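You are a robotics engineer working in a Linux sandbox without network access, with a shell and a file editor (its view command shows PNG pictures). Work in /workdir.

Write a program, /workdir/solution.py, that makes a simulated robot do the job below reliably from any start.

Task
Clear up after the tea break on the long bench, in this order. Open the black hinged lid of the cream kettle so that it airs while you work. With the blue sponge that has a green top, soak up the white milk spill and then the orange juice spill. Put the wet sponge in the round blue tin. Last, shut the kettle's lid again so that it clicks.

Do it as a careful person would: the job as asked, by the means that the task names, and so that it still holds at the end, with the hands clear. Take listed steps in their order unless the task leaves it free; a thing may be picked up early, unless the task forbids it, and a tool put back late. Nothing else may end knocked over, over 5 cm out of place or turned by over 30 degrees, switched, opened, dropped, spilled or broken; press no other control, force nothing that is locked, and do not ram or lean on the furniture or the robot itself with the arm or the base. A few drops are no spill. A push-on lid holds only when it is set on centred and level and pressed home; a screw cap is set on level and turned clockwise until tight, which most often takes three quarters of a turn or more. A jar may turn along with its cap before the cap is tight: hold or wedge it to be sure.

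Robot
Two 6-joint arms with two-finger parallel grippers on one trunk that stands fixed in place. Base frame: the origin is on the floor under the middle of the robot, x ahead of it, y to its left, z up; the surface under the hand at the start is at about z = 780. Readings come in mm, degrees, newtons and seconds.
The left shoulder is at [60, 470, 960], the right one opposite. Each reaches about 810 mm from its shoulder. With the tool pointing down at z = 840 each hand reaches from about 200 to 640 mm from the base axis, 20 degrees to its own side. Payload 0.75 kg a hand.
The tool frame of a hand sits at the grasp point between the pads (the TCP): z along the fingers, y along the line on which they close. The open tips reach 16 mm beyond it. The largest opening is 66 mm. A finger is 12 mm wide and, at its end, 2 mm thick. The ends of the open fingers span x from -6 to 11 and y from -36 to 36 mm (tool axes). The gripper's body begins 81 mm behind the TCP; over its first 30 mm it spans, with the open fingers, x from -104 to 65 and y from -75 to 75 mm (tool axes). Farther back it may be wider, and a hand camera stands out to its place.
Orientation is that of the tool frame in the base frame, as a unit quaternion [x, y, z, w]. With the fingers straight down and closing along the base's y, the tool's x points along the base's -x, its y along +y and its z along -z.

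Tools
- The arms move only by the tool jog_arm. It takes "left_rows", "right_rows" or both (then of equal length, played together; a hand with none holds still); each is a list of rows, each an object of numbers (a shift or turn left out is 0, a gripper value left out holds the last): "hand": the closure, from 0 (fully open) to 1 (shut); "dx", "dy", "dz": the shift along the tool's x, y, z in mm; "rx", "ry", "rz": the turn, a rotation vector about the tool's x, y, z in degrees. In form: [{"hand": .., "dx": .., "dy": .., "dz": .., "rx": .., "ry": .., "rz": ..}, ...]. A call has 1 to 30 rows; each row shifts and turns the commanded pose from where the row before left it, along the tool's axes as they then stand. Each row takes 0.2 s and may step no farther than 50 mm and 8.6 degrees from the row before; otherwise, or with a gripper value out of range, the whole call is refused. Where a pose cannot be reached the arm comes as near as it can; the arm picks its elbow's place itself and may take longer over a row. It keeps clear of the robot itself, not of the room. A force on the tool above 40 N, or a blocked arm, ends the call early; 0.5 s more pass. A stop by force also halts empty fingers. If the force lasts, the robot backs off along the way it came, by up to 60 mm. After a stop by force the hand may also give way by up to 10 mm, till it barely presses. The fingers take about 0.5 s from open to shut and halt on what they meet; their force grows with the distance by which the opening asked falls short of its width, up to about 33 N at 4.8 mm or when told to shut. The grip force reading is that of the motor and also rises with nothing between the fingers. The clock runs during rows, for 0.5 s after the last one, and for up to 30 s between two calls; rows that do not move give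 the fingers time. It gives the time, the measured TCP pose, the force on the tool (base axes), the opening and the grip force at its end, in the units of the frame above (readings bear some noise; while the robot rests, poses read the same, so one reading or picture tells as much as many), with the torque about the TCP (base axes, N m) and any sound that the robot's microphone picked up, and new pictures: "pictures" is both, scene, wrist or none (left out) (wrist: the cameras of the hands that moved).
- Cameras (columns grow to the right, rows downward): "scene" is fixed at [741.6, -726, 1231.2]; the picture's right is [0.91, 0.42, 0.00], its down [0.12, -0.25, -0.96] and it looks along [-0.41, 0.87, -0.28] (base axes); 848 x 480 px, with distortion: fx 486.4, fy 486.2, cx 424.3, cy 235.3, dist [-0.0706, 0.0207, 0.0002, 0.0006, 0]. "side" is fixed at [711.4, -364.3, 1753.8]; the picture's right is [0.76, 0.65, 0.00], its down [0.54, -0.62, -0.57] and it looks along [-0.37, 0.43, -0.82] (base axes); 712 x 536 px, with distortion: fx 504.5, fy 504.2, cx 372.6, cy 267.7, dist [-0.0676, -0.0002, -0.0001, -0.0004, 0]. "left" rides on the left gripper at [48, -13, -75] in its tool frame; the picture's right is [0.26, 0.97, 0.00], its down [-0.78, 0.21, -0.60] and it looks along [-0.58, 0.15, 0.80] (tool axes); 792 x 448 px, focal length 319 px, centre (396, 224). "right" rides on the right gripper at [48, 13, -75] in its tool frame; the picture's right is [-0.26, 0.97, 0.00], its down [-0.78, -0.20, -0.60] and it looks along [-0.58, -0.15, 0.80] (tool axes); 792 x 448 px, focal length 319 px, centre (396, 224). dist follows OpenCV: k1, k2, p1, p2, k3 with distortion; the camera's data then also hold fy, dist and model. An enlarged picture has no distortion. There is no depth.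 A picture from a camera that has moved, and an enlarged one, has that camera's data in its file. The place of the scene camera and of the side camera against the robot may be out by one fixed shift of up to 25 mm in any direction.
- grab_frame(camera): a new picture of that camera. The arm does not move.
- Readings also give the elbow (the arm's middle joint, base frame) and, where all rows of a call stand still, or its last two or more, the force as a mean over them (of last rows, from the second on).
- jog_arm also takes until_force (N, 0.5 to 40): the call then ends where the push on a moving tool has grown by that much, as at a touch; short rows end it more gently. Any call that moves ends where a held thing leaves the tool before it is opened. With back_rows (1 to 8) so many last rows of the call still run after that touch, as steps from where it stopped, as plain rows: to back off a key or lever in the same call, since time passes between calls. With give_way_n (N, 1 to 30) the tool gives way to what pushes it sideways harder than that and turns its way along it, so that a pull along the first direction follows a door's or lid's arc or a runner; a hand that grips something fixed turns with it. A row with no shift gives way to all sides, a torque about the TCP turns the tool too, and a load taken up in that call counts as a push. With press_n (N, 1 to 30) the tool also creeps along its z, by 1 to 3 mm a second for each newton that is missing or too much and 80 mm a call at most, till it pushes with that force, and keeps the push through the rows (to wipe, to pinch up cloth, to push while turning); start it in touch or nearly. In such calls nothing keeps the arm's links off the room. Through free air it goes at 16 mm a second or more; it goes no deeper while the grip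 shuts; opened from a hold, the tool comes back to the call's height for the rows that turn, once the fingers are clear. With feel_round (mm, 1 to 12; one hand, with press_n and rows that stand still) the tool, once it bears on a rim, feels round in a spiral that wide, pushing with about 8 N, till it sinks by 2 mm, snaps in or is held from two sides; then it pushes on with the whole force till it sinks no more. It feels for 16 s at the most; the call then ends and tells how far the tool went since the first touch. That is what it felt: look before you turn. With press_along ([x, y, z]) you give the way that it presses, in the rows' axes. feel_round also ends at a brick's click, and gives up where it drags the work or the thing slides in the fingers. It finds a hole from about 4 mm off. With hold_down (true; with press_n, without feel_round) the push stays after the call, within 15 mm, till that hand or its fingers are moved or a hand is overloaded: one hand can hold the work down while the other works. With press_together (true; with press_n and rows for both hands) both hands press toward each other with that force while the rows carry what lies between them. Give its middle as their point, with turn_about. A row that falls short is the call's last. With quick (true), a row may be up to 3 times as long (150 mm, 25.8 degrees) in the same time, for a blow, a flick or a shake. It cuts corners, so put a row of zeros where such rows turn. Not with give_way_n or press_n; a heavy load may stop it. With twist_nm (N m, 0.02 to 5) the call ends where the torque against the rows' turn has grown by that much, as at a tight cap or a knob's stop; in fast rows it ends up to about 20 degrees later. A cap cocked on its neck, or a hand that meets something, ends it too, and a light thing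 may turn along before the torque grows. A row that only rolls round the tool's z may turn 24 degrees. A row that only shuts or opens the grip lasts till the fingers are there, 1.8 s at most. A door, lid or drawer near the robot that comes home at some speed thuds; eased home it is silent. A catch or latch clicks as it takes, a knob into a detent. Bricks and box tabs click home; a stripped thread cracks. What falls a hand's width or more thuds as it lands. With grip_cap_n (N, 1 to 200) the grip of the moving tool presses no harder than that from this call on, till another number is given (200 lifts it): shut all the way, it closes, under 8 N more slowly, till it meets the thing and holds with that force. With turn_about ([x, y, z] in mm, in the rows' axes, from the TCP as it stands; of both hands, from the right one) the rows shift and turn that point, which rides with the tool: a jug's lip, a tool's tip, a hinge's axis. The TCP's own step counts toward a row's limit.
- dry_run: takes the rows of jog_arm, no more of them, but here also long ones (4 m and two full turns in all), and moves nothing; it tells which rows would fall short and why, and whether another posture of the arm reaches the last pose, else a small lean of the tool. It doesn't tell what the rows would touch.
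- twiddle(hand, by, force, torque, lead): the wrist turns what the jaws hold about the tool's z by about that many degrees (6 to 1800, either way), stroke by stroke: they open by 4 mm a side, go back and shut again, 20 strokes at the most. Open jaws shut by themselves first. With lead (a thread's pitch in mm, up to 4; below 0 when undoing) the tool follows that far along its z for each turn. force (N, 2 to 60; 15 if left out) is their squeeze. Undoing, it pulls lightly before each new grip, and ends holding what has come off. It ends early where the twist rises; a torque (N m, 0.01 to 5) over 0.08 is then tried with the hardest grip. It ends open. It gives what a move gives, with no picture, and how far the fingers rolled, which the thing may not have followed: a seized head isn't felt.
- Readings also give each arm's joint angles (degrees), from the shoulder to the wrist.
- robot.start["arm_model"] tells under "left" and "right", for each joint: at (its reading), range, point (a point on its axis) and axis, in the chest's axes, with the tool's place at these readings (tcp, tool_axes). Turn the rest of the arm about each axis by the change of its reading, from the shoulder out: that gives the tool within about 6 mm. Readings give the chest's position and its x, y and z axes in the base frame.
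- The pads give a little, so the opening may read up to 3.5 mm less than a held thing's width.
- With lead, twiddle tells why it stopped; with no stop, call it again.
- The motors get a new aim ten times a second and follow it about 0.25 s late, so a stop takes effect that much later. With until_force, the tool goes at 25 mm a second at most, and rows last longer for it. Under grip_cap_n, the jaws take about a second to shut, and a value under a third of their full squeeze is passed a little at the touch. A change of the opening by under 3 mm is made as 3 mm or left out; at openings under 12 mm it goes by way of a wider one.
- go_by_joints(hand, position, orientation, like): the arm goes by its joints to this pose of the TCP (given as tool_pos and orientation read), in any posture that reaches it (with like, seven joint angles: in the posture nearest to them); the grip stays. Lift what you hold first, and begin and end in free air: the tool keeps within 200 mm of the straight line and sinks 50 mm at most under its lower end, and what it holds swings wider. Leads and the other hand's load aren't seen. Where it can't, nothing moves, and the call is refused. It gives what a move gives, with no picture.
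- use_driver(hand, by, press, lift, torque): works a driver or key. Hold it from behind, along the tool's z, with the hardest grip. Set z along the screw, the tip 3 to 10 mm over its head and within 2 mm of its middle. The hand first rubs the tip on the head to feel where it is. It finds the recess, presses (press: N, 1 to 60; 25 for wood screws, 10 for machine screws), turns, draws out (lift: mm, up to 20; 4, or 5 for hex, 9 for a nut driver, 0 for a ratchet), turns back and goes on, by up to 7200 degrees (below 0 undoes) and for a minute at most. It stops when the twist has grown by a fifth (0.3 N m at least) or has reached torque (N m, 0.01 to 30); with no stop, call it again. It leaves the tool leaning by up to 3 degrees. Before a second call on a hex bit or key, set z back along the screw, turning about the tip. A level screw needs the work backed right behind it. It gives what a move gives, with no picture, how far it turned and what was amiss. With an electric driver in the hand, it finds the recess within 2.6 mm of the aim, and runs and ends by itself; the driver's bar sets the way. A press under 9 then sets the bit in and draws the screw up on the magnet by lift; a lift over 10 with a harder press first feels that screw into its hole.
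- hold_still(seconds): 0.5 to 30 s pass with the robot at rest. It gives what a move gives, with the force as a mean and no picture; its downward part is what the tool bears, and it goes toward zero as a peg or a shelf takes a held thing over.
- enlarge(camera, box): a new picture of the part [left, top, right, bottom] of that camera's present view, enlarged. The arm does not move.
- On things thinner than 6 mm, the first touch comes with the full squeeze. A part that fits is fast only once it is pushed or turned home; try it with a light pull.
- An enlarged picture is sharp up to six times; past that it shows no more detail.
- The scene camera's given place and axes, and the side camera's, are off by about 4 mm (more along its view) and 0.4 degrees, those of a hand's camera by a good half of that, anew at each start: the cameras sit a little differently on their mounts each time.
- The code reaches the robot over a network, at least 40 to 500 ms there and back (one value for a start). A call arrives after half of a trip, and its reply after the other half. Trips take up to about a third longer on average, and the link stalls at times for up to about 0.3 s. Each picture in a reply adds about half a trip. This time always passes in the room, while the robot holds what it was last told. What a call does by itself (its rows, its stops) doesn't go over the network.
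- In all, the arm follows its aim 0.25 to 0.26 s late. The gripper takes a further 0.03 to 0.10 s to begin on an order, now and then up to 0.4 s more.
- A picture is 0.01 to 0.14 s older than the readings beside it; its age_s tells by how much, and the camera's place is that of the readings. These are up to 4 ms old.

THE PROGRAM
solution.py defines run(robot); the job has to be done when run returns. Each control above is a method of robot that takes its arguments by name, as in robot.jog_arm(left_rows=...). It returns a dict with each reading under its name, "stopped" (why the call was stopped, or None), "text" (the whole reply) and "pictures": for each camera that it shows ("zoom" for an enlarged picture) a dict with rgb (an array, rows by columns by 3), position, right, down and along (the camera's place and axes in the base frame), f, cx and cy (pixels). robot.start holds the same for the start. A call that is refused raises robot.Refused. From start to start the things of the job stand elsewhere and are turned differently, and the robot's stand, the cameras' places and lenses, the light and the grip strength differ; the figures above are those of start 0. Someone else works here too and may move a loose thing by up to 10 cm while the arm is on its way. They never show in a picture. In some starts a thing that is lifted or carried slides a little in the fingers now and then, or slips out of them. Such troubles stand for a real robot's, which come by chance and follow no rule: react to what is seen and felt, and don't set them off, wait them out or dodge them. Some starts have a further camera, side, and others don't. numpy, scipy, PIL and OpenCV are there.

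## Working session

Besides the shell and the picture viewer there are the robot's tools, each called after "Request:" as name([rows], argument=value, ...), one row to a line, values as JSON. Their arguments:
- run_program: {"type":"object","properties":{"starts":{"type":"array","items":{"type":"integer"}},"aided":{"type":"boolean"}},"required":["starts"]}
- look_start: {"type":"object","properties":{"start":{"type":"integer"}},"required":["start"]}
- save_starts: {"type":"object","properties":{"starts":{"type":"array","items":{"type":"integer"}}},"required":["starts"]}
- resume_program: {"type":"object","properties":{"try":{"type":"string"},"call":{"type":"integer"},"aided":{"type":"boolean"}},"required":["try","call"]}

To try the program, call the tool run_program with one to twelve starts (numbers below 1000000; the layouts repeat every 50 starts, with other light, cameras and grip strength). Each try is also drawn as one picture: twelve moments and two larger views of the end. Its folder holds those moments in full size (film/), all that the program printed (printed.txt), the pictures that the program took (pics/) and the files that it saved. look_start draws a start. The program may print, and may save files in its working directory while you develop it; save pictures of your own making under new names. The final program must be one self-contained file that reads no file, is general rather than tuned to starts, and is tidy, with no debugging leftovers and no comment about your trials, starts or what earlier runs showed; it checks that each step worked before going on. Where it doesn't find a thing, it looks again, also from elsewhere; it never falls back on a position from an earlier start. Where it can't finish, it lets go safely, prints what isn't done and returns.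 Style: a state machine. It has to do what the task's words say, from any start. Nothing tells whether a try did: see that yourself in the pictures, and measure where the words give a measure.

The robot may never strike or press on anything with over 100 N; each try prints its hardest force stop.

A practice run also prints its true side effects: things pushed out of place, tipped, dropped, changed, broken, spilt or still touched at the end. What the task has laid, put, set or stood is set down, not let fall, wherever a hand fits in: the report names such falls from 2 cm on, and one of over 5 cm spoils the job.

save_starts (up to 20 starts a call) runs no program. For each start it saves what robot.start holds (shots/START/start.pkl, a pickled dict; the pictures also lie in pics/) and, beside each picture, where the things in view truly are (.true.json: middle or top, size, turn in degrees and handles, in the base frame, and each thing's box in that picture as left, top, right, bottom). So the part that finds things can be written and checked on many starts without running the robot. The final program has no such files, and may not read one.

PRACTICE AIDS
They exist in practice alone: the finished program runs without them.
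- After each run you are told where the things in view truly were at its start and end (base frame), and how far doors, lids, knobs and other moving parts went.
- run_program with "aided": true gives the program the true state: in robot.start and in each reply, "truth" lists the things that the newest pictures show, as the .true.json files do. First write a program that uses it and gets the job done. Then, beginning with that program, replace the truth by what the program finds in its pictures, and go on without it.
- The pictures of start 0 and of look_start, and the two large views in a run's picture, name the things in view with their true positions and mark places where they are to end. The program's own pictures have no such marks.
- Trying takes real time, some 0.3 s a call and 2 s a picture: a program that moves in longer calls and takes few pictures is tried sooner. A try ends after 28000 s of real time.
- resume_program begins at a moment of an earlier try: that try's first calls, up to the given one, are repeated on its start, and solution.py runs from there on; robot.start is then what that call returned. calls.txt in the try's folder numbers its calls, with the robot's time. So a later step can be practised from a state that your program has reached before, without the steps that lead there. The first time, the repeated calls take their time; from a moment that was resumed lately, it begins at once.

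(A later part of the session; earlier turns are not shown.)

```bash
cd /workdir && ls && wc -l src/*.py && cat mk.sh build.sh && cat src/a_head.py src/b_kin.py src/c_view.py
```

```text
__pycache__
an1.py
an2.py
an3.py
an4.py
an5.py
an6.py
armview.py
build.sh
dat.py
dev
devlib.py
ed.py
exp
gm.py
kcal.py
kd.py
kfits.pkl
lagdat.py
lib.py
lib0.py
m13.pkl
mk.sh
mont.py
pics
pr.sh
runs
shots
solution.py
src
src_018
start0
summ.py
sv.py
t1.py
t10.py
t11.py
t12.py
t13.py
t14.py
t15.py
t16.py
t17.py
t18.py
t19.py
t2.py
t3.py
t4.py
t5.py
t6.py
t7.py
t8.py
t9.py
v
   79 src/a_head.py
   79 src/b_kin.py
  129 src/c_view.py
  189 src/d_fit.py
   94 src/e_kettle.py
   55 src/f_sponge.py
   95 src/g_tin.py
  136 src/h_room.py
  113 src/i_arm.py
   90 src/j_grasp.py
  526 src/m_job.py
 1585 total
#!/bin/bash
cd /workdir; ./build.sh
if [ -n "$1" ]; then cat src/*.py dev/rec.py dev/$1.py > solution.py; else cat src/*.py > solution.py; fi
python -m py_compile solution.py
#!/bin/bash
cd /workdir; cat src/*.py > lib.py
from collections import Counter
from copy import copy
from itertools import product

import cv2
import numpy as np
from scipy.ndimage import gaussian_filter, map_coordinates, uniform_filter1d
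from scipy.optimize import least_squares
from scipy.spatial.transform import Rotation

BENCH = 780.0
UP = np.array([0.0, 0.0, 1.0])
DOWN = np.diag([-1.0, 1.0, -1.0])
RANDOM = np.random.default_rng(0)


class Trouble(Exception):
    """A step could not be carried out as planned."""


# ---------------------------------------------------------------- geometry

def turn(x=0.0, y=0.0, z=0.0):
    """Rotation matrix of a rotation vector in degrees."""
    return Rotation.from_rotvec([x, y, z], degrees=True).as_matrix()


def turn_vector(matrix):
    return Rotation.from_matrix(matrix).as_rotvec(degrees=True)


def unit(v):
    return v / (np.linalg.norm(v, axis=-1, keepdims=True) + 1e-9)


def bearing(v):
    return np.degrees(np.arctan2(v[1], v[0]))


def wrapped(angle, period=360.0):
    return (angle + period / 2) % period - period / 2


def tool_axes(heading, pitch=0.0):
    """Fingers down, then swung toward the heading by pitch; the camera looks toward the heading."""
    return turn(z=heading) @ turn(y=-pitch) @ DOWN


def ring(radius, z, count=72, x=0.0):
    a = np.linspace(0, 2 * np.pi, count, endpoint=False)
    return np.c_[x + radius * np.cos(a), radius * np.sin(a), np.full(count, float(z))]


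def rings(profile, count=72, x=0.0):
    return np.vstack([ring(radius, z, count, x) for radius, z in profile])


def arc(radius, z, half_angle, count):
    a = np.radians(np.linspace(-half_angle, half_angle, count))
    return np.c_[radius * np.cos(a), radius * np.sin(a), np.full(count, float(z))]


def bench_grid(step):
    """Points of the bench in front of the robot."""
    x, y = np.meshgrid(np.arange(200, 820, step), np.arange(-650, 650, step))
    return np.c_[x.ravel(), y.ravel(), np.full(x.size, BENCH)]


def peaks(places, scores, apart, count):
    """Indices of the best scores whose places lie apart from each other."""
    scores, found = scores.copy(), []
    for _ in range(count):
        found.append(scores.argmax())
        scores[np.linalg.norm(places - places[found[-1]], axis=1) < apart] = -np.inf
    return found


def on_bench(point):
    return 200 < point[0] < 820 and abs(point[1]) < 650


# ---------------------------------------------------------------- the arms' geometry

SIDES = ("left", "right")
SHOULDERS = {"left": np.array([60.0, 470.0, 960.0]), "right": np.array([60.0, -470.0, 960.0])}
UPPER_ARM, FOREARM, HAND = np.array([60.0, 0.0, 300.0]), 300.0, 199.7
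# The joint ranges in use: they keep the elbow and the wrist bent.
JOINTS_LOW = np.array([-150.0, -90.0, 27.0, -165.0, 15.0, -168.0])
JOINTS_HIGH = np.array([150.0, 65.0, 168.0, 165.0, 120.0, 168.0])
SHOULDER_UP = np.array([0.0, -1.0, 0.0, 0.0, 0.0, 0.0])
OPENING = 66.0
FINGERTIP = np.array([3.8, 0.0, 16.0])

# Balls (x, y, z, radius) that fill each link, in that link's frame.
UPPER_ARM_BALLS = np.array([(0, 0, z, 28) for z in (150, 200, 250, 290)], float)
FOREARM_BALLS = np.array([(0, side * y, z, 23) for side in (-1, 1) for y, z in ((26, -15), (26, 20), (22, 55), (17, 90))]
                         + [(0, 0, 125, 32), (0, 0, 155, 28), (0, 0, 185, 26), (0, 0, 220, 35), (0, 0, 260, 39),
                            (0, 0, 300, 42)], float)
HAND_BALLS = np.array([(0, 0, -168, 36), (0, 0, -135, 36), (-82, 0, -118, 32), (-50, 0, -130, 24), (48, 0, -75, 27)]
                      + [(x, y, -91, 23) for x in (-11, 11) for y in (-52, -26, 0, 26, 52)], float)
FINGER_BALLS = np.array([(3.8, 2, 11, 6), (3.8, 5, -3, 9), (3.8, 8, -19, 13), (4, 11, -35, 16), (9, 15, -52, 22)], float)


def hinge(axis, angles):
    """Rotation matrices about a coordinate axis, for an array of angles."""
    c, s = np.cos(np.radians(angles)), np.sin(np.radians(angles))
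    i, j = (axis + 1) % 3, (axis + 2) % 3
    matrix = np.zeros(np.shape(angles) + (3, 3))
    matrix[..., axis, axis], matrix[..., i, i], matrix[..., j, j] = 1, c, c
    matrix[..., i, j], matrix[..., j, i] = -s, s
    return matrix


def placed(points, position, axes):
    """Points of a frame, in the base frame; position and axes may be stacks."""
    return position[..., None, :] + points @ np.swapaxes(axes, -1, -2)


def links(side, joints):
    """Position and axes of the upper arm, the forearm and the tool."""
    q = np.moveaxis(joints, -1, 0)
    upper = hinge(2, q[0]) @ hinge(1, q[1])
    fore = upper @ hinge(1, q[2])
    tool = fore @ hinge(2, q[3]) @ hinge(1, q[4]) @ hinge(2, q[5])
    elbow = SHOULDERS[side] + upper @ UPPER_ARM
    return (SHOULDERS[side], upper), (elbow, fore), (elbow + FOREARM * fore[..., 2] + HAND * tool[..., 2], tool)


def pose_of(side, joints):
    return links(side, joints)[2]


def joints_for(side, position, axes):
    """Joint angles of tool poses; for a pose that is too far, the elbow comes out straight."""
    wrist = position - HAND * axes[..., 2] - SHOULDERS[side]
    upper, span = np.linalg.norm(UPPER_ARM), np.linalg.norm(wrist, axis=-1)
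    crank = np.arctan2(UPPER_ARM[0], UPPER_ARM[2])
    at_shoulder = np.arccos(np.clip((upper ** 2 + span ** 2 - FOREARM ** 2) / (2 * upper * span), -1, 1))
    at_elbow = np.arccos(np.clip((upper ** 2 + FOREARM ** 2 - span ** 2) / (2 * upper * FOREARM), -1, 1))
    yaw, lift, bend = np.degrees([np.arctan2(wrist[..., 1], wrist[..., 0]),
                                  np.arccos(wrist[..., 2] / span) - at_shoulder - crank, np.pi - at_elbow + crank])
    m = np.swapaxes(hinge(2, yaw) @ hinge(1, lift + bend), -1, -2) @ axes
    twist, pitch, roll = np.degrees([np.arctan2(m[..., 1, 2], m[..., 0, 2]), np.arccos(np.clip(m[..., 2, 2], -1, 1)),
                                     np.arctan2(m[..., 2, 1], -m[..., 2, 0])])
    return np.stack(np.broadcast_arrays(yaw, lift, bend, twist, pitch, roll), -1)


def joint_room(joints):
    """Degrees left to the nearest end of a range; below zero the pose is out of reach."""
    return np.minimum(joints - JOINTS_LOW, JOINTS_HIGH - joints).min(-1)


def arm_balls(side, joints, gap, load=()):
    """Centres and radii of the balls of an arm and of what it carries."""
    finger = FINGER_BALLS + [0, gap / 2, 0, 0]
    parts = UPPER_ARM_BALLS, FOREARM_BALLS, np.vstack([HAND_BALLS, finger, finger * [1, -1, 1, 1], *load])
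    centres = [placed(part[:, :3], *frame) for part, frame in zip(parts, links(side, joints))]
    return np.concatenate(centres, -2), np.concatenate([part[:, 3] for part in parts])


# ---------------------------------------------------------------- hand cameras

PICTURE = (448, 792)
FOCAL = 319.4
CENTRE = np.array([395.5, 223.5])
LENS = np.array([47.75, 12.7, -75.3])
LENS_AXES = np.array([[-0.256, 0.9666, 0.0], [-0.7756, -0.2054, -0.5969], [-0.577, -0.1528, 0.8023]])
# Sharp edges of the open fingers, as the right camera sees them (tool frame).
FINGER_EDGES = np.array([
    [[8.54, -33.35, 16], [11.27, -41.48, 2]], [[8.13, -32.49, 16], [-0.76, -32.69, 16]],
    [[-2.13, -33.18, 16], [-8.41, -34.39, -6]], [[9.10, 34.57, 16], [13.39, 42.23, -4]],
    [[8.77, 33.52, 16], [-0.50, 33.32, 16]], [[-1.87, 33.57, 16], [-5.45, 34.15, -10]]])
# Convex parts of one finger; y counts from its pad.
FINGER_PARTS = [np.array([[x, y, z] for xs, ys, z in part for x in xs for y in ys]) for part in (
    [((-1.4, 9.1), (0, 1.5), 16), ((-13, 22), (0, 28), -46), ((-13, 22), (0, 33), -58)],
    [((15, 22), (3, 28), -41), ((15, 28), (3, 30), -46), ((15, 31), (3, 32), -52), ((15, 28), (0, 36), -66)])]


class Camera:
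    """A hand camera, in its tool's frame."""

    def __init__(self, side):
        self.mirror = np.array([1.0, 1.0 if side == "right" else -1.0, 1.0])
        self.axes = LENS_AXES * self.mirror * np.array([[self.mirror[1]], [1], [1]])
        self.lens = LENS * self.mirror
        self.evidence = [0.0] * len(FINGER_EDGES)
        self.pictures = 0

    def pixels(self, points, lens=None):
        q = (points - (self.lens if lens is None else lens)) @ self.axes.T
        return CENTRE + FOCAL * q[..., :2] / np.maximum(q[..., 2:], 1.0)

    def rays(self, uv):
        uv = np.asarray(uv, float)
        return np.concatenate([(uv - CENTRE) / FOCAL, np.ones(uv.shape[:-1] + (1,))], -1) @ self.axes

    def calibrate(self, rgb):
        """Find where the lens sits on its mount from the edges of the open fingers."""
        tone = np.log(rgb.astype(np.float32) + 12)
        gx, gy = (gaussian_filter(tone, (1, 1, 0), order=o) for o in ((0, 1, 0), (1, 0, 0)))
        edges = FINGER_EDGES * self.mirror
        for i, (a, b) in enumerate(edges):
            along = unit(self.pixels(b) - self.pixels(a))
            self.evidence[i] = self.evidence[i] + np.sqrt(np.linalg.norm(gy * along[0] - gx * along[1], axis=-1))
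        lens = LENS * self.mirror
        for span, step, order in ((8, 0.8, 1), (1, 0.125, 3)):
            steps = np.arange(-span, span + 0.01, step)
            tries = lens + np.stack(np.meshgrid(steps, steps, steps), -1).reshape(-1, 3)
            score = 0
            for evidence, (a, b) in zip(self.evidence, edges):
                uv = self.pixels(np.linspace(a, b, 14), tries[:, None])
                score = score + map_coordinates(evidence, [uv[..., 1], uv[..., 0]], order=order).mean(1)
            lens = tries[np.argmax(score)]
        self.lens = lens
        self.pictures += 1

    def fingers(self, shape, gap):
        mask = np.zeros(shape[:2], np.uint8)
        for part in FINGER_PARTS:
            for side in (1, -1):
                uv = self.pixels((part + [0, gap / 2, 0]) * [1, side, 1])
                cv2.fillConvexPoly(mask, cv2.convexHull(np.int32(np.round(uv))), 1)
        return cv2.dilate(mask, np.ones((11, 11), np.uint8)) > 0


class View:
    """One picture with the hand's pose for it. A fit may find the hand tilted further, by `error` about its TCP."""

    def __init__(self, arm, rgb):
        self.arm, self.camera, self.motors = arm, arm.camera, arm.motors
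        self.position, self.axes = arm.position, arm.axes
        self.rgb = gaussian_filter(rgb.astype(np.float32), (0.8, 0.8, 0))
        self.tone = np.log(self.rgb + 12)
        self.hidden = self.camera.fingers(rgb.shape, arm.gap)
        self.hidden[:3] = self.hidden[-3:] = self.hidden[:, :3] = self.hidden[:, -3:] = True
        red, green, blue = np.moveaxis(self.rgb, -1, 0)
        self.grey = self.rgb.mean(2)
        self.bright = self.grey > 2.0 * np.percentile(self.grey[~self.hidden], 35)
        self.green = (green > 1.25 * red) & (green > 1.15 * blue) & (2 * green - red - blue > 24)
        self.blue = (blue > 1.9 * red + 8) & (blue > 1.3 * green)
        self.orange = (red > 1.2 * green) & (red > 1.5 * blue + 10) & (green < 2.7 * blue)

    def refresh(self):
        """Take up the arm's latest calibration."""
        self.position, self.axes = pose_of(self.arm.side, self.motors + self.arm.offsets)

    def behind(self, centres, radii):
        """This view less what these balls hide."""
        self.refresh()
        view, mask = copy(self), self.hidden.astype(np.uint8)
        depths = (centres - self.eye()) @ self.axes @ self.camera.axes[2]
        for uv, depth, radius in zip(self.pixels(centres), depths, radii):
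            stretch = np.hypot(1, np.linalg.norm(uv - CENTRE) / FOCAL)
            if depth > radius and stretch < 2.5:
                cv2.circle(mask, np.int32(uv), int(FOCAL * stretch * radius / depth) + 2, 1, -1)
        view.hidden = mask > 0
        return view

    def eye(self, error=(0, 0, 0)):
        return self.position + turn(*error) @ self.axes @ self.camera.lens

    def pixels(self, points, error=(0, 0, 0)):
        return self.camera.pixels((points - self.position) @ (turn(*error) @ self.axes))

    def on_level(self, uv, z):
        """Where the rays of these pixels meet the height z."""
        rays, eye = self.camera.rays(uv) @ self.axes.T, self.eye()
        return eye + rays * (z - eye[2]) / np.minimum(rays[..., 2:], -0.05)

    def at(self, image, uv):
        """Nearest pixels of an image; what lies outside the picture reads as its border."""
        height, width = self.hidden.shape
        return image[np.clip(uv[..., 1] + 0.5, 0, height - 1).astype(int),
                     np.clip(uv[..., 0] + 0.5, 0, width - 1).astype(int)]

    def shows(self, uv):
        return ~self.at(self.hidden, uv)

    def likeness(self, places, patches, error=(0, 0, 0)):
        """How well each place meets the patches: (points, mask), with the points' x axis toward the camera."""
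        facing = hinge(2, bearing((self.eye(error) - places).T))
        score = 1.0
        for points, mask in patches:
            uv = self.pixels(placed(points, places, facing), error)
            shown = self.shows(uv)
            score = score * (self.at(mask, uv) & shown).sum(1) / (shown.sum(1) + 3)
        return score
```

```bash
cd /workdir && cat src/d_fit.py src/e_kettle.py
```

```text
# ---------------------------------------------------------------- fitting known shapes to edges

BLUE_EDGE, GREEN_EDGE, SPONGE_EDGE = unit(np.array([[-1.0, 0.0, 1.0], [-0.5, 1.0, -0.5], [-1.0, 0.6, 0.4]]))


class Fit:
    """A shape's place as one view shows it: x, y, z of its foot, heading, the view's tilt (2), a joint angle."""

    def __init__(self, view, shape, state):
        self.view, self.shape, self.state = view, shape, np.array(state, float)
        self.match, self.count, self.information = 0.0, 0, None

    origin = property(lambda self: self.state[:3])
    heading = property(lambda self: self.state[3])
    error = property(lambda self: np.array([self.state[4], self.state[5], 0.0]))
    angle = property(lambda self: self.state[6])

    def world(self, points):
        return points @ turn(z=self.heading).T + self.origin

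    def pixels(self, points):
        return self.view.pixels(self.world(points), self.error)

    def eye(self):
        return (self.view.eye(self.error) - self.origin) @ turn(z=self.heading)

    def reading(self, position, axes):
        """What the arm will read when the tool stands at this pose in the shape's frame."""
        return self.world(position), turn(*-self.error) @ turn(z=self.heading) @ axes

    def fingertip(self):
        tip = self.view.position + turn(*self.error) @ self.view.axes @ FINGERTIP
        return (tip - self.origin) @ turn(z=self.heading)

    def outline(self, points, spacing=5.0):
        """Points along the silhouette of a convex cloud, with their outward normals in the picture."""
        uv = self.pixels(points)
        corners = cv2.convexHull(uv.astype(np.float32), returnPoints=False)[:, 0]
        corners = np.r_[corners, corners[0]]
        travel = np.r_[0, np.cumsum(np.linalg.norm(np.diff(uv[corners], axis=0), axis=1))]
        marks = np.linspace(0, travel[-1], int(np.clip(travel[-1] / spacing, 16, 200)), endpoint=False)
        index = np.minimum(np.searchsorted(travel, marks, side="right"), len(corners) - 1)
        a, b = corners[index - 1], corners[index]
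        share = (marks - travel[index - 1]) / (travel[index] - travel[index - 1] + 1e-9)
        normals = unit((uv[b] - uv[a])[:, ::-1] * [1, -1])
        return points[a] + share[:, None] * (points[b] - points[a]), normals

    def curve(self, points, outward):
        """Normals in the picture of a closed curve, on the side of the given offsets."""
        uv = self.pixels(points)
        normals = unit((np.roll(uv, -1, 0) - np.roll(uv, 1, 0))[:, ::-1] * [1, -1])
        return normals * np.sign(((self.pixels(points + outward) - uv) * normals).sum(1))[:, None]

    def edges(self, reach):
        """The shape's edges in view, each with the offset and strength of the picture's edge next to it."""
        points, normals, polarity, moving = self.shape.edges(self)
        uv = self.pixels(self.shape.posed(points, moving, self.angle))
        keep = self.view.shows(uv)
        keep[0] = True
        points, normals, polarity, moving, uv = (a[keep] for a in (points, normals, polarity, moving, uv))
        offsets = np.arange(-reach - 1, reach + 1.01, 0.5)
        probes = uv[:, None] + offsets[:, None] * normals[:, None]
        sideways = 1.5 * normals[:, None, ::-1] * [1, -1]
        tone = sum(cv2.remap(self.view.tone, (probes + k * sideways).astype(np.float32), None, cv2.INTER_LINEAR,
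                             borderMode=cv2.BORDER_REPLICATE) for k in (-1, 0, 1)) / 3
        drop = (tone[:, :-4] - tone[:, 4:]) / 2
        signed = (drop * polarity[:, None]).sum(-1) + self.shape.SHEEN * np.abs(drop.mean(-1))
        strength = np.where(polarity.any(1)[:, None], signed, np.linalg.norm(drop, axis=-1))
        strength = np.maximum(strength, 0) * self.view.shows(probes[:, 2:-2])
        offsets = offsets[2:-2]
        peak = (strength >= np.roll(strength, 1, 1)) & (strength >= np.roll(strength, -1, 1))
        peak[:, [0, -1]] = False
        merit = peak * strength / (strength + 0.12) * np.exp(-(offsets / reach) ** 2)
        best, rows = np.clip(merit.argmax(1), 1, len(offsets) - 2), np.arange(len(uv))
        before, top, after = (strength[rows, best + k] for k in (-1, 0, 1))
        found = offsets[best] + 0.25 * np.clip((after - before) / np.maximum(2 * top - before - after, 1e-6), -1, 1)
        weight = np.clip((top * (merit.max(1) > 0) - 0.025) / 0.06, 0, 1)
        return points, moving, normals, uv + found[:, None] * normals, found, weight

    def refine(self, reaches=(24, 18, 12, 8, 5, 3, 3), angle_spread=0.01):
        prior = np.array([*self.state[:2], BENCH, self.heading, 0, 0, self.angle])
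        spread = np.array([100, 100, 6, 100, 4, 4, angle_spread])
        for reach in reaches:
            points, moving, normals, targets, found, weight = self.edges(reach)
            if weight.sum() < 15:
                return self
            scale = 0.3 + reach / 5

            def misses(state):
                uv = Fit(self.view, self.shape, state).pixels(self.shape.posed(points, moving, state[6]))
                return ((uv - targets) * normals).sum(1) / scale

            for _ in range(3):
                miss = misses(self.state)
                slopes = np.stack([(misses(self.state + 0.01 * step) - miss) / 0.01 for step in np.eye(7)], 1)
                trust = 0.4 * weight / (1 + miss ** 2) ** 1.5
                self.information = slopes.T @ (slopes * trust[:, None]) + np.diag(spread ** -2.0)
                self.state -= np.linalg.solve(self.information, slopes.T @ (trust * miss) + (self.state - prior) / spread ** 2)
        return self.rate()

    def rate(self, reach=3, width=1.3):
        *_, found, weight = self.edges(reach)
        self.count = len(found)
        self.match = (weight * np.exp(-(found / width) ** 2 / 2)).sum() / (len(found) + 10)
        return self


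def joined(parts):
    """Edge lists (points, normals, polarity, moving) as one."""
    return (np.vstack([p[0] for p in parts]), np.vstack([p[1] for p in parts]),
            np.vstack([np.tile(p[2], (len(p[0]), 1)) for p in parts]),
            np.concatenate([np.full(len(p[0]), p[3]) for p in parts]))


def best_fit(view, shape, states, angle_spread=0.01):
    """The best of the fits that begin at these states."""
    fits = [Fit(view, shape, state).refine((28, 18, 11, 7, 4)) for state in states]
    return max(fits, key=lambda fit: fit.match).refine((8, 5, 3, 3), angle_spread)


def scattered(state, count, scale=1.0):
    """A state and others near it."""
    noise = RANDOM.normal(size=(count, 7)) * [4, 4, 3, 3, 2.5, 2.5, 0] * scale
    noise[0] = 0
    return np.asarray(state, float) + noise


class Calibration:
    """Estimates by how much each joint stands off its reading, from all sightings of things that stood still."""
    OFFSET_SPREAD = np.array([1.0, 1.0, 1.2, 2.5, 2.5, 2.5])
    FIT_SPREAD = np.array([2.0, 2.0, 1.5, 1.3, 0.6, 0.6])

    def __init__(self, arms):
        self.arms = arms
        self.sightings, self.places, self.latest = [], [], {}

    def moved(self, name):
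        self.latest.pop(name, None)

    @staticmethod
    def restated(state, pose, new_pose):
        """A fit's state, had the hand stood at the new pose."""
        fitted = turn(*state[4:6]) @ pose[1]
        yaw = turn_vector(new_pose[1] @ fitted.T)[2]
        spin = turn(z=yaw)
        return np.r_[new_pose[0] + spin @ (state[:3] - pose[0]), state[3] + yaw,
                     turn_vector(spin @ fitted @ new_pose[1].T)[:2]]

    def add(self, name, fit):
        """Take in a fit, then restate it and its view with the better offsets.
        Where no likely offsets reconcile it with the thing's earlier sightings, the thing has been moved."""
        view = fit.view
        spread = 9 * np.linalg.inv(fit.information)[:6, :6] + np.diag(self.FIT_SPREAD ** 2)
        sighting = (SIDES.index(view.arm.side), view.motors, (view.position, view.axes), fit.state.copy(),
                    fit.shape.PERIOD, np.linalg.inv(np.linalg.cholesky(spread)))
        index = len(self.places)
        solution = self.solved((index, *sighting), [fit.state[[0, 1, 3]]])
        if name in self.latest:
            unmoved = self.solved((self.latest[name], *sighting), [])
            if REC: REC[0].job.note("cal", name, view.arm.side[0], unmoved.cost - solution.cost, fit.origin[:2] - self.places[self.latest[name]][:2])
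            if unmoved.cost < solution.cost + 8:
                index, solution = self.latest[name], unmoved
        self.latest[name] = index
        self.sightings.append((index, *sighting))
        self.places = list(solution.x[12:].reshape(-1, 3))
        for side, offsets in zip(SIDES, solution.x[:12].reshape(2, 6)):
            self.arms[side].offsets = offsets
        pose = view.position, view.axes
        view.refresh()
        fit.state[:6] = self.restated(fit.state, pose, (view.position, view.axes))

    def place(self, name):
        return np.r_[self.places[self.latest[name]][:2], BENCH]

    def solved(self, sighting, new_places):
        def misses(values):
            offsets, places = values[:12].reshape(2, 6), values[12:].reshape(-1, 3)
            rows = [(offsets / self.OFFSET_SPREAD).ravel()]
            for index, arm, motors, pose, state, period, weights in (*self.sightings, sighting):
                x, y, heading = places[index]
                miss = self.restated(state, pose, pose_of(SIDES[arm], motors + offsets[arm])) - [x, y, BENCH, heading, 0, 0]
                miss[3] = wrapped(miss[3], period)
                rows.append(weights @ miss)
            return np.concatenate(rows)

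        start = np.concatenate([self.arms[side].offsets for side in SIDES] + self.places + new_places)
        return least_squares(misses, start, loss="soft_l1", f_scale=1.5, max_nfev=8)


# ---------------------------------------------------------------- the kettle

def spouted(radius, tip, z):
    """A ring that bulges out to the spout's tip."""
    bulge = np.exp(-(wrapped(np.arange(0, 360, 3.0)) / 18) ** 2)[:, None]
    return ring(1, 0, 120) * (radius + (tip - radius) * bulge) + UP * z


class Kettle:
    """Axis at the origin, spout toward +x, heights over the bench."""
    PERIOD, SHEEN = 360.0, 0.0
    HINGE = np.array([-58.5, 0.0, 199.0])
    KNOB = np.array([14.5, 0.0, 222.0])
    RIM, LID_FRONT = 196.0, 42.0
    BODY = rings([(76, 11), (78, 22), (68, 90), (62.5, 165)])
    BAND, LIP = spouted(58, 77, 192), spouted(58.7, 80, 195.5)
    LID = np.minimum(rings([(57.5, 197.5), (58.5, 199), (57, 201), (46.8, 204.8), (23.4, 208.7)]), [LID_FRONT, 999, 999])
    HEAD = rings([(8.3, 217), (11.3, 220.2), (11.3, 223.8), (8.3, 227)], 36, 13.5)
    CREAM = unit(np.array([1.0, 0.7, 0.0]))
    BODY_BALLS = np.array([(0, 0, 25, 80), (0, 0, 85, 72), (0, 0, 138, 66), (62, 0, 180, 22), (-80, 0, 172, 22),
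                           (-112, 0, 165, 22), (-120, 0, 125, 22), (-116, 0, 85, 22), (-95, 0, 45, 24)]
                          + [(*point, 22) for point in ring(40, 180, 10)], float)
    LID_BALLS = np.array([(*point, 13) for point in np.minimum(ring(47, 201, 14), [30, 999, 999])]
                         + [(0, 0, 202, 18), (*KNOB, 13)], float)

    @classmethod
    def posed(cls, points, moving, angle):
        return np.where(np.reshape(moving, (-1, 1)), (points - cls.HINGE) @ turn(y=-angle).T + cls.HINGE, points)

    @classmethod
    def edges(cls, fit):
        eye = fit.eye()
        lid_eye = cls.posed(eye, True, -fit.angle)[0]

        def clear_of_lid(points):
            points = cls.posed(points, True, -fit.angle)
            share = (cls.HINGE[2] - points[:, 2]) / (lid_eye[2] - points[:, 2])
            cross = points + share[:, None] * (lid_eye - points)
            return (share < 0) | (share > 1) | (np.hypot(*cross[:, :2].T) > 58) | (cross[:, 0] > cls.LID_FRONT + 1)

        parts = []
        points, normals = fit.outline(cls.BODY)
        cross = points + (eye - points) * ((cls.RIM - points[:, 2]) / (eye[2] - points[:, 2]))[:, None]
        beside_rim = np.hypot(*cross[:, :2].T) > 59 + 22 * np.exp(-(bearing(cross.T) / 18) ** 2)
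        keep = (points[:, 2] < 160) & clear_of_lid(points) & beside_rim
        parts.append((points[keep], normals[keep], cls.CREAM, False))
        outward = unit(np.cross(np.roll(cls.BAND, -1, 0) - np.roll(cls.BAND, 1, 0), UP))
        sight = unit(eye - cls.BAND)
        flare = np.clip(np.hypot(*cls.BAND[:, :2].T) - 57, 0, None) / 30
        facing = (sight * outward).sum(1) - flare * sight[:, 2]
        keep = (facing > 0.25) & (cls.BAND[:, 0] > -50)
        parts.append((cls.BAND[keep], fit.curve(cls.BAND, UP)[keep], cls.CREAM, False))
        keep = (facing < 0) & clear_of_lid(cls.LIP)
        parts.append((cls.LIP[keep], fit.curve(cls.LIP, outward)[keep], np.zeros(3), False))
        for cloud in (cls.LID, cls.HEAD):
            points, normals = fit.outline(cls.posed(cloud, True, fit.angle), 4.0)
            keep = clear_of_lid(points) if cloud is cls.HEAD else np.ones(len(points), bool)
            parts.append((cls.posed(points, True, -fit.angle)[keep], normals[keep], np.zeros(3), True))
        return joined(parts)

    @classmethod
    def balls(cls, origin, heading, angle):
        centres = np.vstack([cls.BODY_BALLS[:, :3], cls.posed(cls.LID_BALLS[:, :3], True, angle)])
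        return placed(centres, origin, turn(z=heading)), np.r_[cls.BODY_BALLS[:, 3], cls.LID_BALLS[:, 3]]

    @classmethod
    def search(cls, view, angles):
        """The best fit anywhere on the bench: a dark top on a bright body on a dark ground."""
        flank = np.vstack([arc(radius, z, 55, 5) for radius, z in ((76, 30), (69, 85), (64, 140), (60, 180))])
        patches = (flank, view.bright), (arc(93, 0, 90, 10), ~view.bright), (rings([(22, 203), (44, 203)], 9), ~view.bright)
        places = bench_grid(10.0)
        errors = [(x, y, 0) for x in (-4, 0, 4) for y in (-4, 0, 4)]
        scores = np.array([view.likeness(places, patches, error) for error in errors])
        states = []
        for i in peaks(places, scores.max(0), 60.0, 3):
            states += [[*places[i], heading, *errors[scores[:, i].argmax()][:2], angle]
                       for heading in range(0, 360, 30) for angle in angles]
        return best_fit(view, cls, scattered(best_fit(view, cls, states).state, 10), 3.0)

    @classmethod
    def knob_pose(cls, angle, back=0.0):
        """The grip on the knob, closing along the hinge; the hand leans over as the lid rises."""
        axes = tool_axes(180, -min(65.0, 10 + 0.7 * angle))
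        return cls.posed(cls.KNOB, True, angle)[0] - (8 + back) * axes[:, 2], axes

    @classmethod
    def spout_pose(cls, facing, back=0.0, lever=0.0):
        """Fingertips in the spout, under the lid's front edge; `lever` rocks them over the spout's lip."""
        axes = turn(y=22) @ tool_axes(facing, 8)
        position = np.array([43.5, 0.0, 186.0]) - axes @ FINGERTIP - back * axes[:, 2]
        lip = np.array([69.0, 0.0, cls.RIM])
        return lip + turn(y=lever) @ (position - lip) + [lever / 4.5, 0, 0], turn(y=lever) @ axes
```

```bash
cd /workdir && cat src/f_sponge.py src/g_tin.py src/h_room.py
```

```text
# ---------------------------------------------------------------- the sponge

def blobs(mask, least):
    """The pixels (u, v) of each connected patch, largest first."""
    count, labels, stats, _ = cv2.connectedComponentsWithStats(mask.astype(np.uint8))
    order = 1 + np.argsort(-stats[1:, cv2.CC_STAT_AREA])
    return [np.argwhere(labels == i)[:, ::-1].astype(float) for i in order[:8] if stats[i, cv2.CC_STAT_AREA] >= least]


def slab(low, high):
    """A layer of the sponge, between these heights."""
    edge = np.vstack([arc(8, 0, 45, 6) @ turn(z=45 + 90 * i).T + [39.25 * x, 24.15 * y, 0]
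                      for i, (x, y) in enumerate(((1, 1), (-1, 1), (-1, -1), (1, -1)))])
    return np.vstack([edge * [0.979, 0.969, 1] + high * UP, edge + (high - 1.5) * UP, edge + max(low, 1.5) * UP])


class Sponge:
    """The sponge lying on one of its faces: long side along x, known by the outline of its upper layer."""
    PERIOD, SHEEN = 180.0, 0.27

    def __init__(self, body, layer, polarity, colours):
        self.body, self.layer, self.polarity, self.colours = body, layer, polarity, colours
        self.size = np.r_[np.ptp(body, axis=0)[:2], body[:, 2].max()]

    @staticmethod
    def posed(points, moving, angle):
        return points

    def edges(self, fit):
        parts = [(*fit.outline(self.layer, 3.0), self.polarity, False)]
        if self is UPRIGHT:
            points, normals = fit.outline(self.body, 4.0)
            low = points[:, 2] < self.size[2] - 12
            parts.append((points[low], normals[low], BLUE_EDGE, False))
        return joined(parts)

    def search(self, view):
        """Fits on the patches of this face's colours."""
        colour = np.any([getattr(view, name) for name in self.colours], 0) & ~view.hidden
        colour = cv2.morphologyEx(colour.astype(np.uint8), cv2.MORPH_CLOSE, np.ones((5, 5)))
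        fits = []
        for patch in blobs(cv2.morphologyEx(colour, cv2.MORPH_OPEN, np.ones((3, 3))), 150)[:4]:
            points = view.on_level(patch, BENCH + self.size[2] - 4)
            (x, y), sides, angle = cv2.minAreaRect(points[:, :2].astype(np.float32))
            if 22 < min(sides) and max(sides) < 190 and on_bench(np.array([x, y])):
                headings = (angle, angle + 90, angle + 45, angle - 45)
                fits.append(best_fit(view, self, np.vstack([scattered([x, y, BENCH, h, 0, 0, 0], 3, 0.7) for h in headings])))
        return fits


UPRIGHT = Sponge(slab(0, 32), slab(25, 32), GREEN_EDGE, ["green"])
UPSIDE_DOWN = Sponge(slab(0, 32), slab(7, 32), BLUE_EDGE, ["blue"])
ON_EDGE = Sponge(*[(slab(0, 32) - 16 * UP) @ turn(x=90).T + 32.15 * UP] * 2, SPONGE_EDGE, ["green", "blue"])


# ---------------------------------------------------------------- the tin

class Tin:
    PERIOD, SHEEN = 1e-3, 0.0
    RADIUS, HEIGHT, FLOOR = 97.5, 85.0, 4.0

    @staticmethod
    def posed(points, moving, angle):
        return points

    @classmethod
    def edges(cls, fit):
        rim = ring(cls.RADIUS, cls.HEIGHT, 90)
        points, normals = fit.outline(rings([(cls.RADIUS, 1), (cls.RADIUS, cls.HEIGHT)], 120), 4.0)
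        wall = points[:, 2] < cls.HEIGHT - 8
        return joined([(rim, fit.curve(rim, rim * [0.01, 0.01, 0]), np.zeros(3), False),
                       (points[wall], normals[wall], BLUE_EDGE, False)])

    @classmethod
    def balls(cls, place):
        centres = np.vstack([rings([(70, 25), (70, 60)], 16), rings([(30, 60)], 5)])
        return place + centres, np.full(len(centres), 33.0)

    @classmethod
    def search(cls, view):
        """The best fit anywhere on the bench: a blue wall round an inside that is not blue."""
        wall = np.vstack([arc(cls.RADIUS, z, 55, 7) for z in (15, 45, 72)])
        around = np.vstack([arc(cls.RADIUS + 14, 0, 80, 9), ring(cls.RADIUS - 14, cls.HEIGHT, 14)])
        places = bench_grid(6.0)
        scores = view.likeness(places, [(wall, view.blue), (around, ~view.blue)])
        return best_fit(view, cls, np.vstack([scattered([*places[i], 0, 0, 0, 0], 5) for i in peaks(places, scores, 60, 2)]))

    @classmethod
    def holds_sponge(cls, fit):
        """Whether the sponge's colours show through the tin's mouth."""
        x, y = np.meshgrid(*[np.arange(-cls.RADIUS, cls.RADIUS, 2.0)] * 2)
        mouth = np.stack([x, y, np.full(x.shape, cls.HEIGHT)], -1)[np.hypot(x, y) < cls.RADIUS - 12]
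        view = fit.view
        return view.at((view.green | view.blue) & ~view.hidden, fit.pixels(mouth)).sum() > 120


# ---------------------------------------------------------------- spills and the cabinet

def spills_in(view, name):
    """Patches of this liquid's colour with bare bench round them: their points, and whether the view shows all of them."""
    red, _, blue = np.moveaxis(view.rgb, -1, 0)
    colour = view.orange if name == "juice" else view.bright & (red < 1.2 * blue) & (blue < 1.3 * red)
    for patch in blobs(cv2.morphologyEx((colour & ~view.hidden).astype(np.uint8), cv2.MORPH_OPEN, np.ones((3, 3))), 150):
        points = view.on_level(patch, BENCH)
        middle, sides, _ = cv2.minAreaRect(points[:, :2].astype(np.float32))
        if not (on_bench(np.array(middle)) and 20 < min(sides) and max(sides) < 170):
            continue
        hull = points[cv2.convexHull(points[:, :2].astype(np.float32), returnPoints=False)[:, 0]]
        outward = unit(hull - [*middle, BENCH])
        whole = view.shows(view.pixels(hull + 5 * outward)).all()
        bare = view.at((view.bright | view.orange | view.blue) & ~view.hidden, view.pixels(hull + 18 * outward)).mean() < 0.15
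        if bare and (not whole or max(35, max(sides) / 2.2) < min(sides)):
            yield points, whole


def liquid_left(view, name, spill):
    """Points in and round a wiped spill where the liquid still shows."""
    x, y = np.meshgrid(*[np.arange(-120, 121, 2.0)] * 2)
    cells = np.stack([x, y, 0 * x], -1).reshape(-1, 3) + spill.mean(0)
    hull = cv2.convexHull(spill[:, :2].astype(np.float32))
    outside = -np.array([cv2.pointPolygonTest(hull, cell, True) for cell in cells[:, :2].tolist()])
    uv = view.pixels(cells)
    shown, grey = view.shows(uv), view.at(view.grey, uv)
    if shown[outside < 8].mean() < 0.98:
        raise Trouble(f"the place of the {name} is not in view")
    wet = view.at(view.orange, uv) if name == "juice" else grey > 1.55 * np.median(grey[shown & (outside < 45)])
    return cells[shown & wet & (outside < 22)]


def cabinet_corner(view, error=(0, 0, 0), level=BENCH):
    """Where the foot of the black cabinet's front begins, and whether the view shows that end; None without a front."""
    step, strip, run = 3.0, 7, 40
    x, y = np.meshgrid(np.arange(view.eye()[0] + 50, 700, step), np.arange(-50, 750, step), indexing="ij")
    uv = view.pixels(np.stack([x, y, np.full(x.shape, level)], -1), error)
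    shown = view.shows(uv) & ~view.at(view.bright | view.green | view.blue | view.orange, uv)
    share, tone = (uniform_filter1d(a, strip, 0, origin=-(strip // 2)) for a in (1.0 * shown, shown * np.log(view.at(view.grey, uv) + 6)))
    tone = np.where(share > 0.5, tone / np.maximum(share, 0.5), np.nan)
    before, behind = tone[:-strip], tone[strip:]
    drop = np.nan_to_num(before - behind)
    front = uniform_filter1d(drop * (drop > 0.4), run, 1, mode="constant")
    i, j = np.unravel_index(front.argmax(), front.shape)
    if front[i, j] < 0.2:
        return None, False
    stretch = (drop[i] > 0.4) & (abs(np.arange(len(drop[i])) - j) <= run / 2)
    votes = np.nan_to_num(np.sign(np.median((before + behind)[i, stretch]) / 2 - behind[i]))
    j = np.flatnonzero(stretch)[-1] - np.cumsum(votes[np.flatnonzero(stretch)[-1]::-1]).argmax()
    i = drop[:, j:j + run].clip(0).sum(1).argmax()
    return np.array([x[i + strip, j], y[i, j]]) - step / 2, (votes[max(j - 10, 0):j] < 0).sum() > 6


# ---------------------------------------------------------------- clearance and routes

MARGIN, USABLE = 40.0, 12.0
PLATE_EDGE, PLATE_TOP = 190.0, 832.0
CLUTTER = 120.0


def ball_gaps(centres, others, radii):
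    """Distance from each centre to the nearest of the other balls."""
    squares = (centres ** 2).sum(-1)[..., None] + (others ** 2).sum(-1) - 2 * centres @ others.T
    return (np.sqrt(np.maximum(squares, 0)) - radii).min(-1)


def corner_gap(a, b):
    """Distance from the quadrant where both coordinates are negative."""
    return np.hypot(np.maximum(a, 0), np.maximum(b, 0)) + np.minimum(np.maximum(a, b), 0)


def frames(first, toward):
    """Right-handed axes whose first one is given and whose second one is square to `toward`."""
    second = unit(np.cross(toward, first))
    return np.stack([first, second, np.cross(first, second)], -1)


class Room:
    """What has been seen so far, and how far an arm keeps from it."""

    def __init__(self, arms):
        self.arms = arms
        self.kettle = None
        self.tin = None
        self.cabinet = None
        self.sponge = None
        self.keep_dry = []

    def other(self, side):
        return self.arms[SIDES[side == "left"]]

    def screens(self, side, ignore=()):
        """Balls of what can stand between this arm's camera and the bench."""
        balls = [self.other(side).balls()]
        if self.kettle is not None and "kettle" not in ignore:
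            balls.append(Kettle.balls(self.kettle[:3], self.kettle[3], self.kettle[6]))
        if self.tin is not None and "tin" not in ignore:
            balls.append(Tin.balls(self.tin))
        return np.vstack([centres for centres, _ in balls]), np.concatenate([radii for _, radii in balls])

    def clearance(self, side, joints, gap=OPENING, load=(), ignore=()):
        centres, radii = arm_balls(side, joints, gap, load)
        x, y, z = np.moveaxis(centres, -1, 0)
        gaps = [z - BENCH + (MARGIN if "bench" in ignore else MARGIN / 2), corner_gap(x - PLATE_EDGE, z - PLATE_TOP)]
        if self.kettle is not None:
            origin, heading, angle = self.kettle[:3], self.kettle[3], self.kettle[6]
            ahead = (centres - origin) @ turn(z=heading)[:, 0]
            gaps.append(corner_gap(ahead + 130, z - BENCH - CLUTTER))
            if "kettle" not in ignore:
                gaps.append(ball_gaps(centres, *Kettle.balls(origin, heading, angle)))
        if self.tin is not None and "tin" not in ignore:
            gaps.append(corner_gap(np.hypot(x - self.tin[0], y - self.tin[1]) - Tin.RADIUS, z - BENCH - Tin.HEIGHT))
        if self.cabinet is not None:
            gaps.append(corner_gap(self.cabinet[0] - x, self.cabinet[1] - y))
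        if self.sponge is not None and "sponge" not in ignore:
            gaps.append(corner_gap(np.hypot(x - self.sponge[0], y - self.sponge[1]) - 50, z - BENCH - 32) + MARGIN / 2)
        if "arm" not in ignore:
            gaps.append(ball_gaps(centres, *self.other(side).balls()) - MARGIN / 4)
        return (np.min(gaps, 0) - radii).min(-1)

    def ease(self, side, joints, gap=OPENING, load=(), ignore=("arm", "bench", "sponge")):
        """Clearance and reach as one figure; from USABLE up a pose will do."""
        ease = np.minimum(USABLE + 3 * joint_room(joints), MARGIN)
        reached = ease > 0
        ease[reached] = np.minimum(ease[reached], self.clearance(side, joints[reached], gap, load, ignore))
        return ease

    def vantage(self, arm, points, extras=None, ignore=()):
        """Joints from which the arm's camera shows these points, and as many of the extras as it can."""
        count, middle = 5000, points.mean(0)
        eyes = RANDOM.uniform([170, SHOULDERS[arm.side][1] - 560, 1150], [400, SHOULDERS[arm.side][1] + 560, 1340], (count, 3))
        rays = unit(arm.camera.rays(RANDOM.uniform([280, 60], [510, 200], (count, 2))))
        axes = frames(unit(middle - eyes), RANDOM.normal(size=(count, 3))) @ np.swapaxes(frames(rays, UP), 1, 2)
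        joints = np.vstack([joints_for(arm.side, eyes - axes @ arm.camera.lens, axes), arm.joints])
        joints = joints[(joint_room(joints) > 3) & (pose_of(arm.side, joints)[0][:, 2] > 1080)][-500:]
        position, axes = pose_of(arm.side, joints)
        eyes = position + axes @ arm.camera.lens
        hidden = arm.camera.fingers(PICTURE, OPENING)
        centres, radii = self.screens(arm.side, ignore)

        def seen(targets):
            uv = arm.camera.pixels((targets - position[:, None]) @ axes)
            u, v = np.moveaxis(np.clip(uv, 10, np.array(PICTURE[::-1]) - 10), -1, 0)
            framed = (u == uv[..., 0]) & (v == uv[..., 1]) & ~hidden[v.astype(int), u.astype(int)]
            offsets = centres - eyes[:, None]
            along = unit(targets - eyes[:, None]) @ np.swapaxes(offsets, 1, 2)
            before = (along > 0) & (along < np.linalg.norm(targets - eyes[:, None], axis=-1)[..., None])
            return framed & ~(before & ((offsets ** 2).sum(-1)[:, None] - along ** 2 < (radii + 12) ** 2)).any(-1)

        clear = self.clearance(arm.side, joints)
        cost = (1500 * (1 - seen(points).mean(1)) + 30 * np.maximum(MARGIN + 10 - clear, 0)
                + 0.5 * np.linalg.norm(joints - arm.joints, axis=1) + 60 * (joints != arm.joints).any(1)
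                + 0.5 * np.linalg.norm((eyes - middle)[:, :2], axis=1))
        if extras is not None:
            cost -= 400 * seen(extras).mean(1)
        return joints[cost.argmin()]

    def route(self, side, start, goal, gap, load):
        """A short way through joint space that keeps clear, or None. A load is kept low and off other spills."""
        share = np.linspace(0, 1, 31)[:, None]
        bends = np.sin(np.pi * share * [1, 2, 3])
        straight = start + share * (goal - start)
        least = min(MARGIN / 2, *self.clearance(side, np.array([start, goal]), gap, load)) - 6

        def rated(shapes):
            paths = np.clip(straight + bends @ shapes, np.minimum(JOINTS_LOW, straight), np.maximum(JOINTS_HIGH, straight))
            clear = self.clearance(side, paths, gap, load)
            tool = pose_of(side, paths)[0]
            steps = np.linalg.norm(np.diff(tool, axis=-2), axis=-1) + np.linalg.norm(np.diff(paths, axis=-2), axis=-1)
            cost = (steps ** 2).sum(-1) ** 0.5 * 5.5 + 0.15 * (np.maximum(MARGIN - clear, 0) ** 2).sum(-1)
            if len(load):
                cost += 1.5 * np.maximum(tool[..., 2] - BENCH - 60, 0).mean(-1)
                for spot in self.keep_dry:
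                    cost += 0.05 * (np.maximum(120 - np.linalg.norm(tool[..., :2] - spot[:2], axis=-1), 0) ** 2).sum(-1)
            return cost + 200 * np.maximum(least - clear.min(-1), 0), paths, clear.min(-1)

        best = np.zeros((3, 6))
        cost, path, clear = rated(best)
        if clear >= min(MARGIN, least + 26) and not len(load):
            return path
        for spread in (25, 25, 18, 12, 12, 8, 8, 5, 5, 3, 3, 2):
            shapes = best + RANDOM.normal(size=(70, 3, 6)) * spread * RANDOM.random((70, 1, 1)) * [[1], [0.4], [0.2]]
            costs, paths, clears = rated(shapes)
            i = costs.argmin()
            if costs[i] < cost:
                best, cost, path, clear = shapes[i], costs[i], paths[i], clears[i]
        return path if clear >= least else None
```

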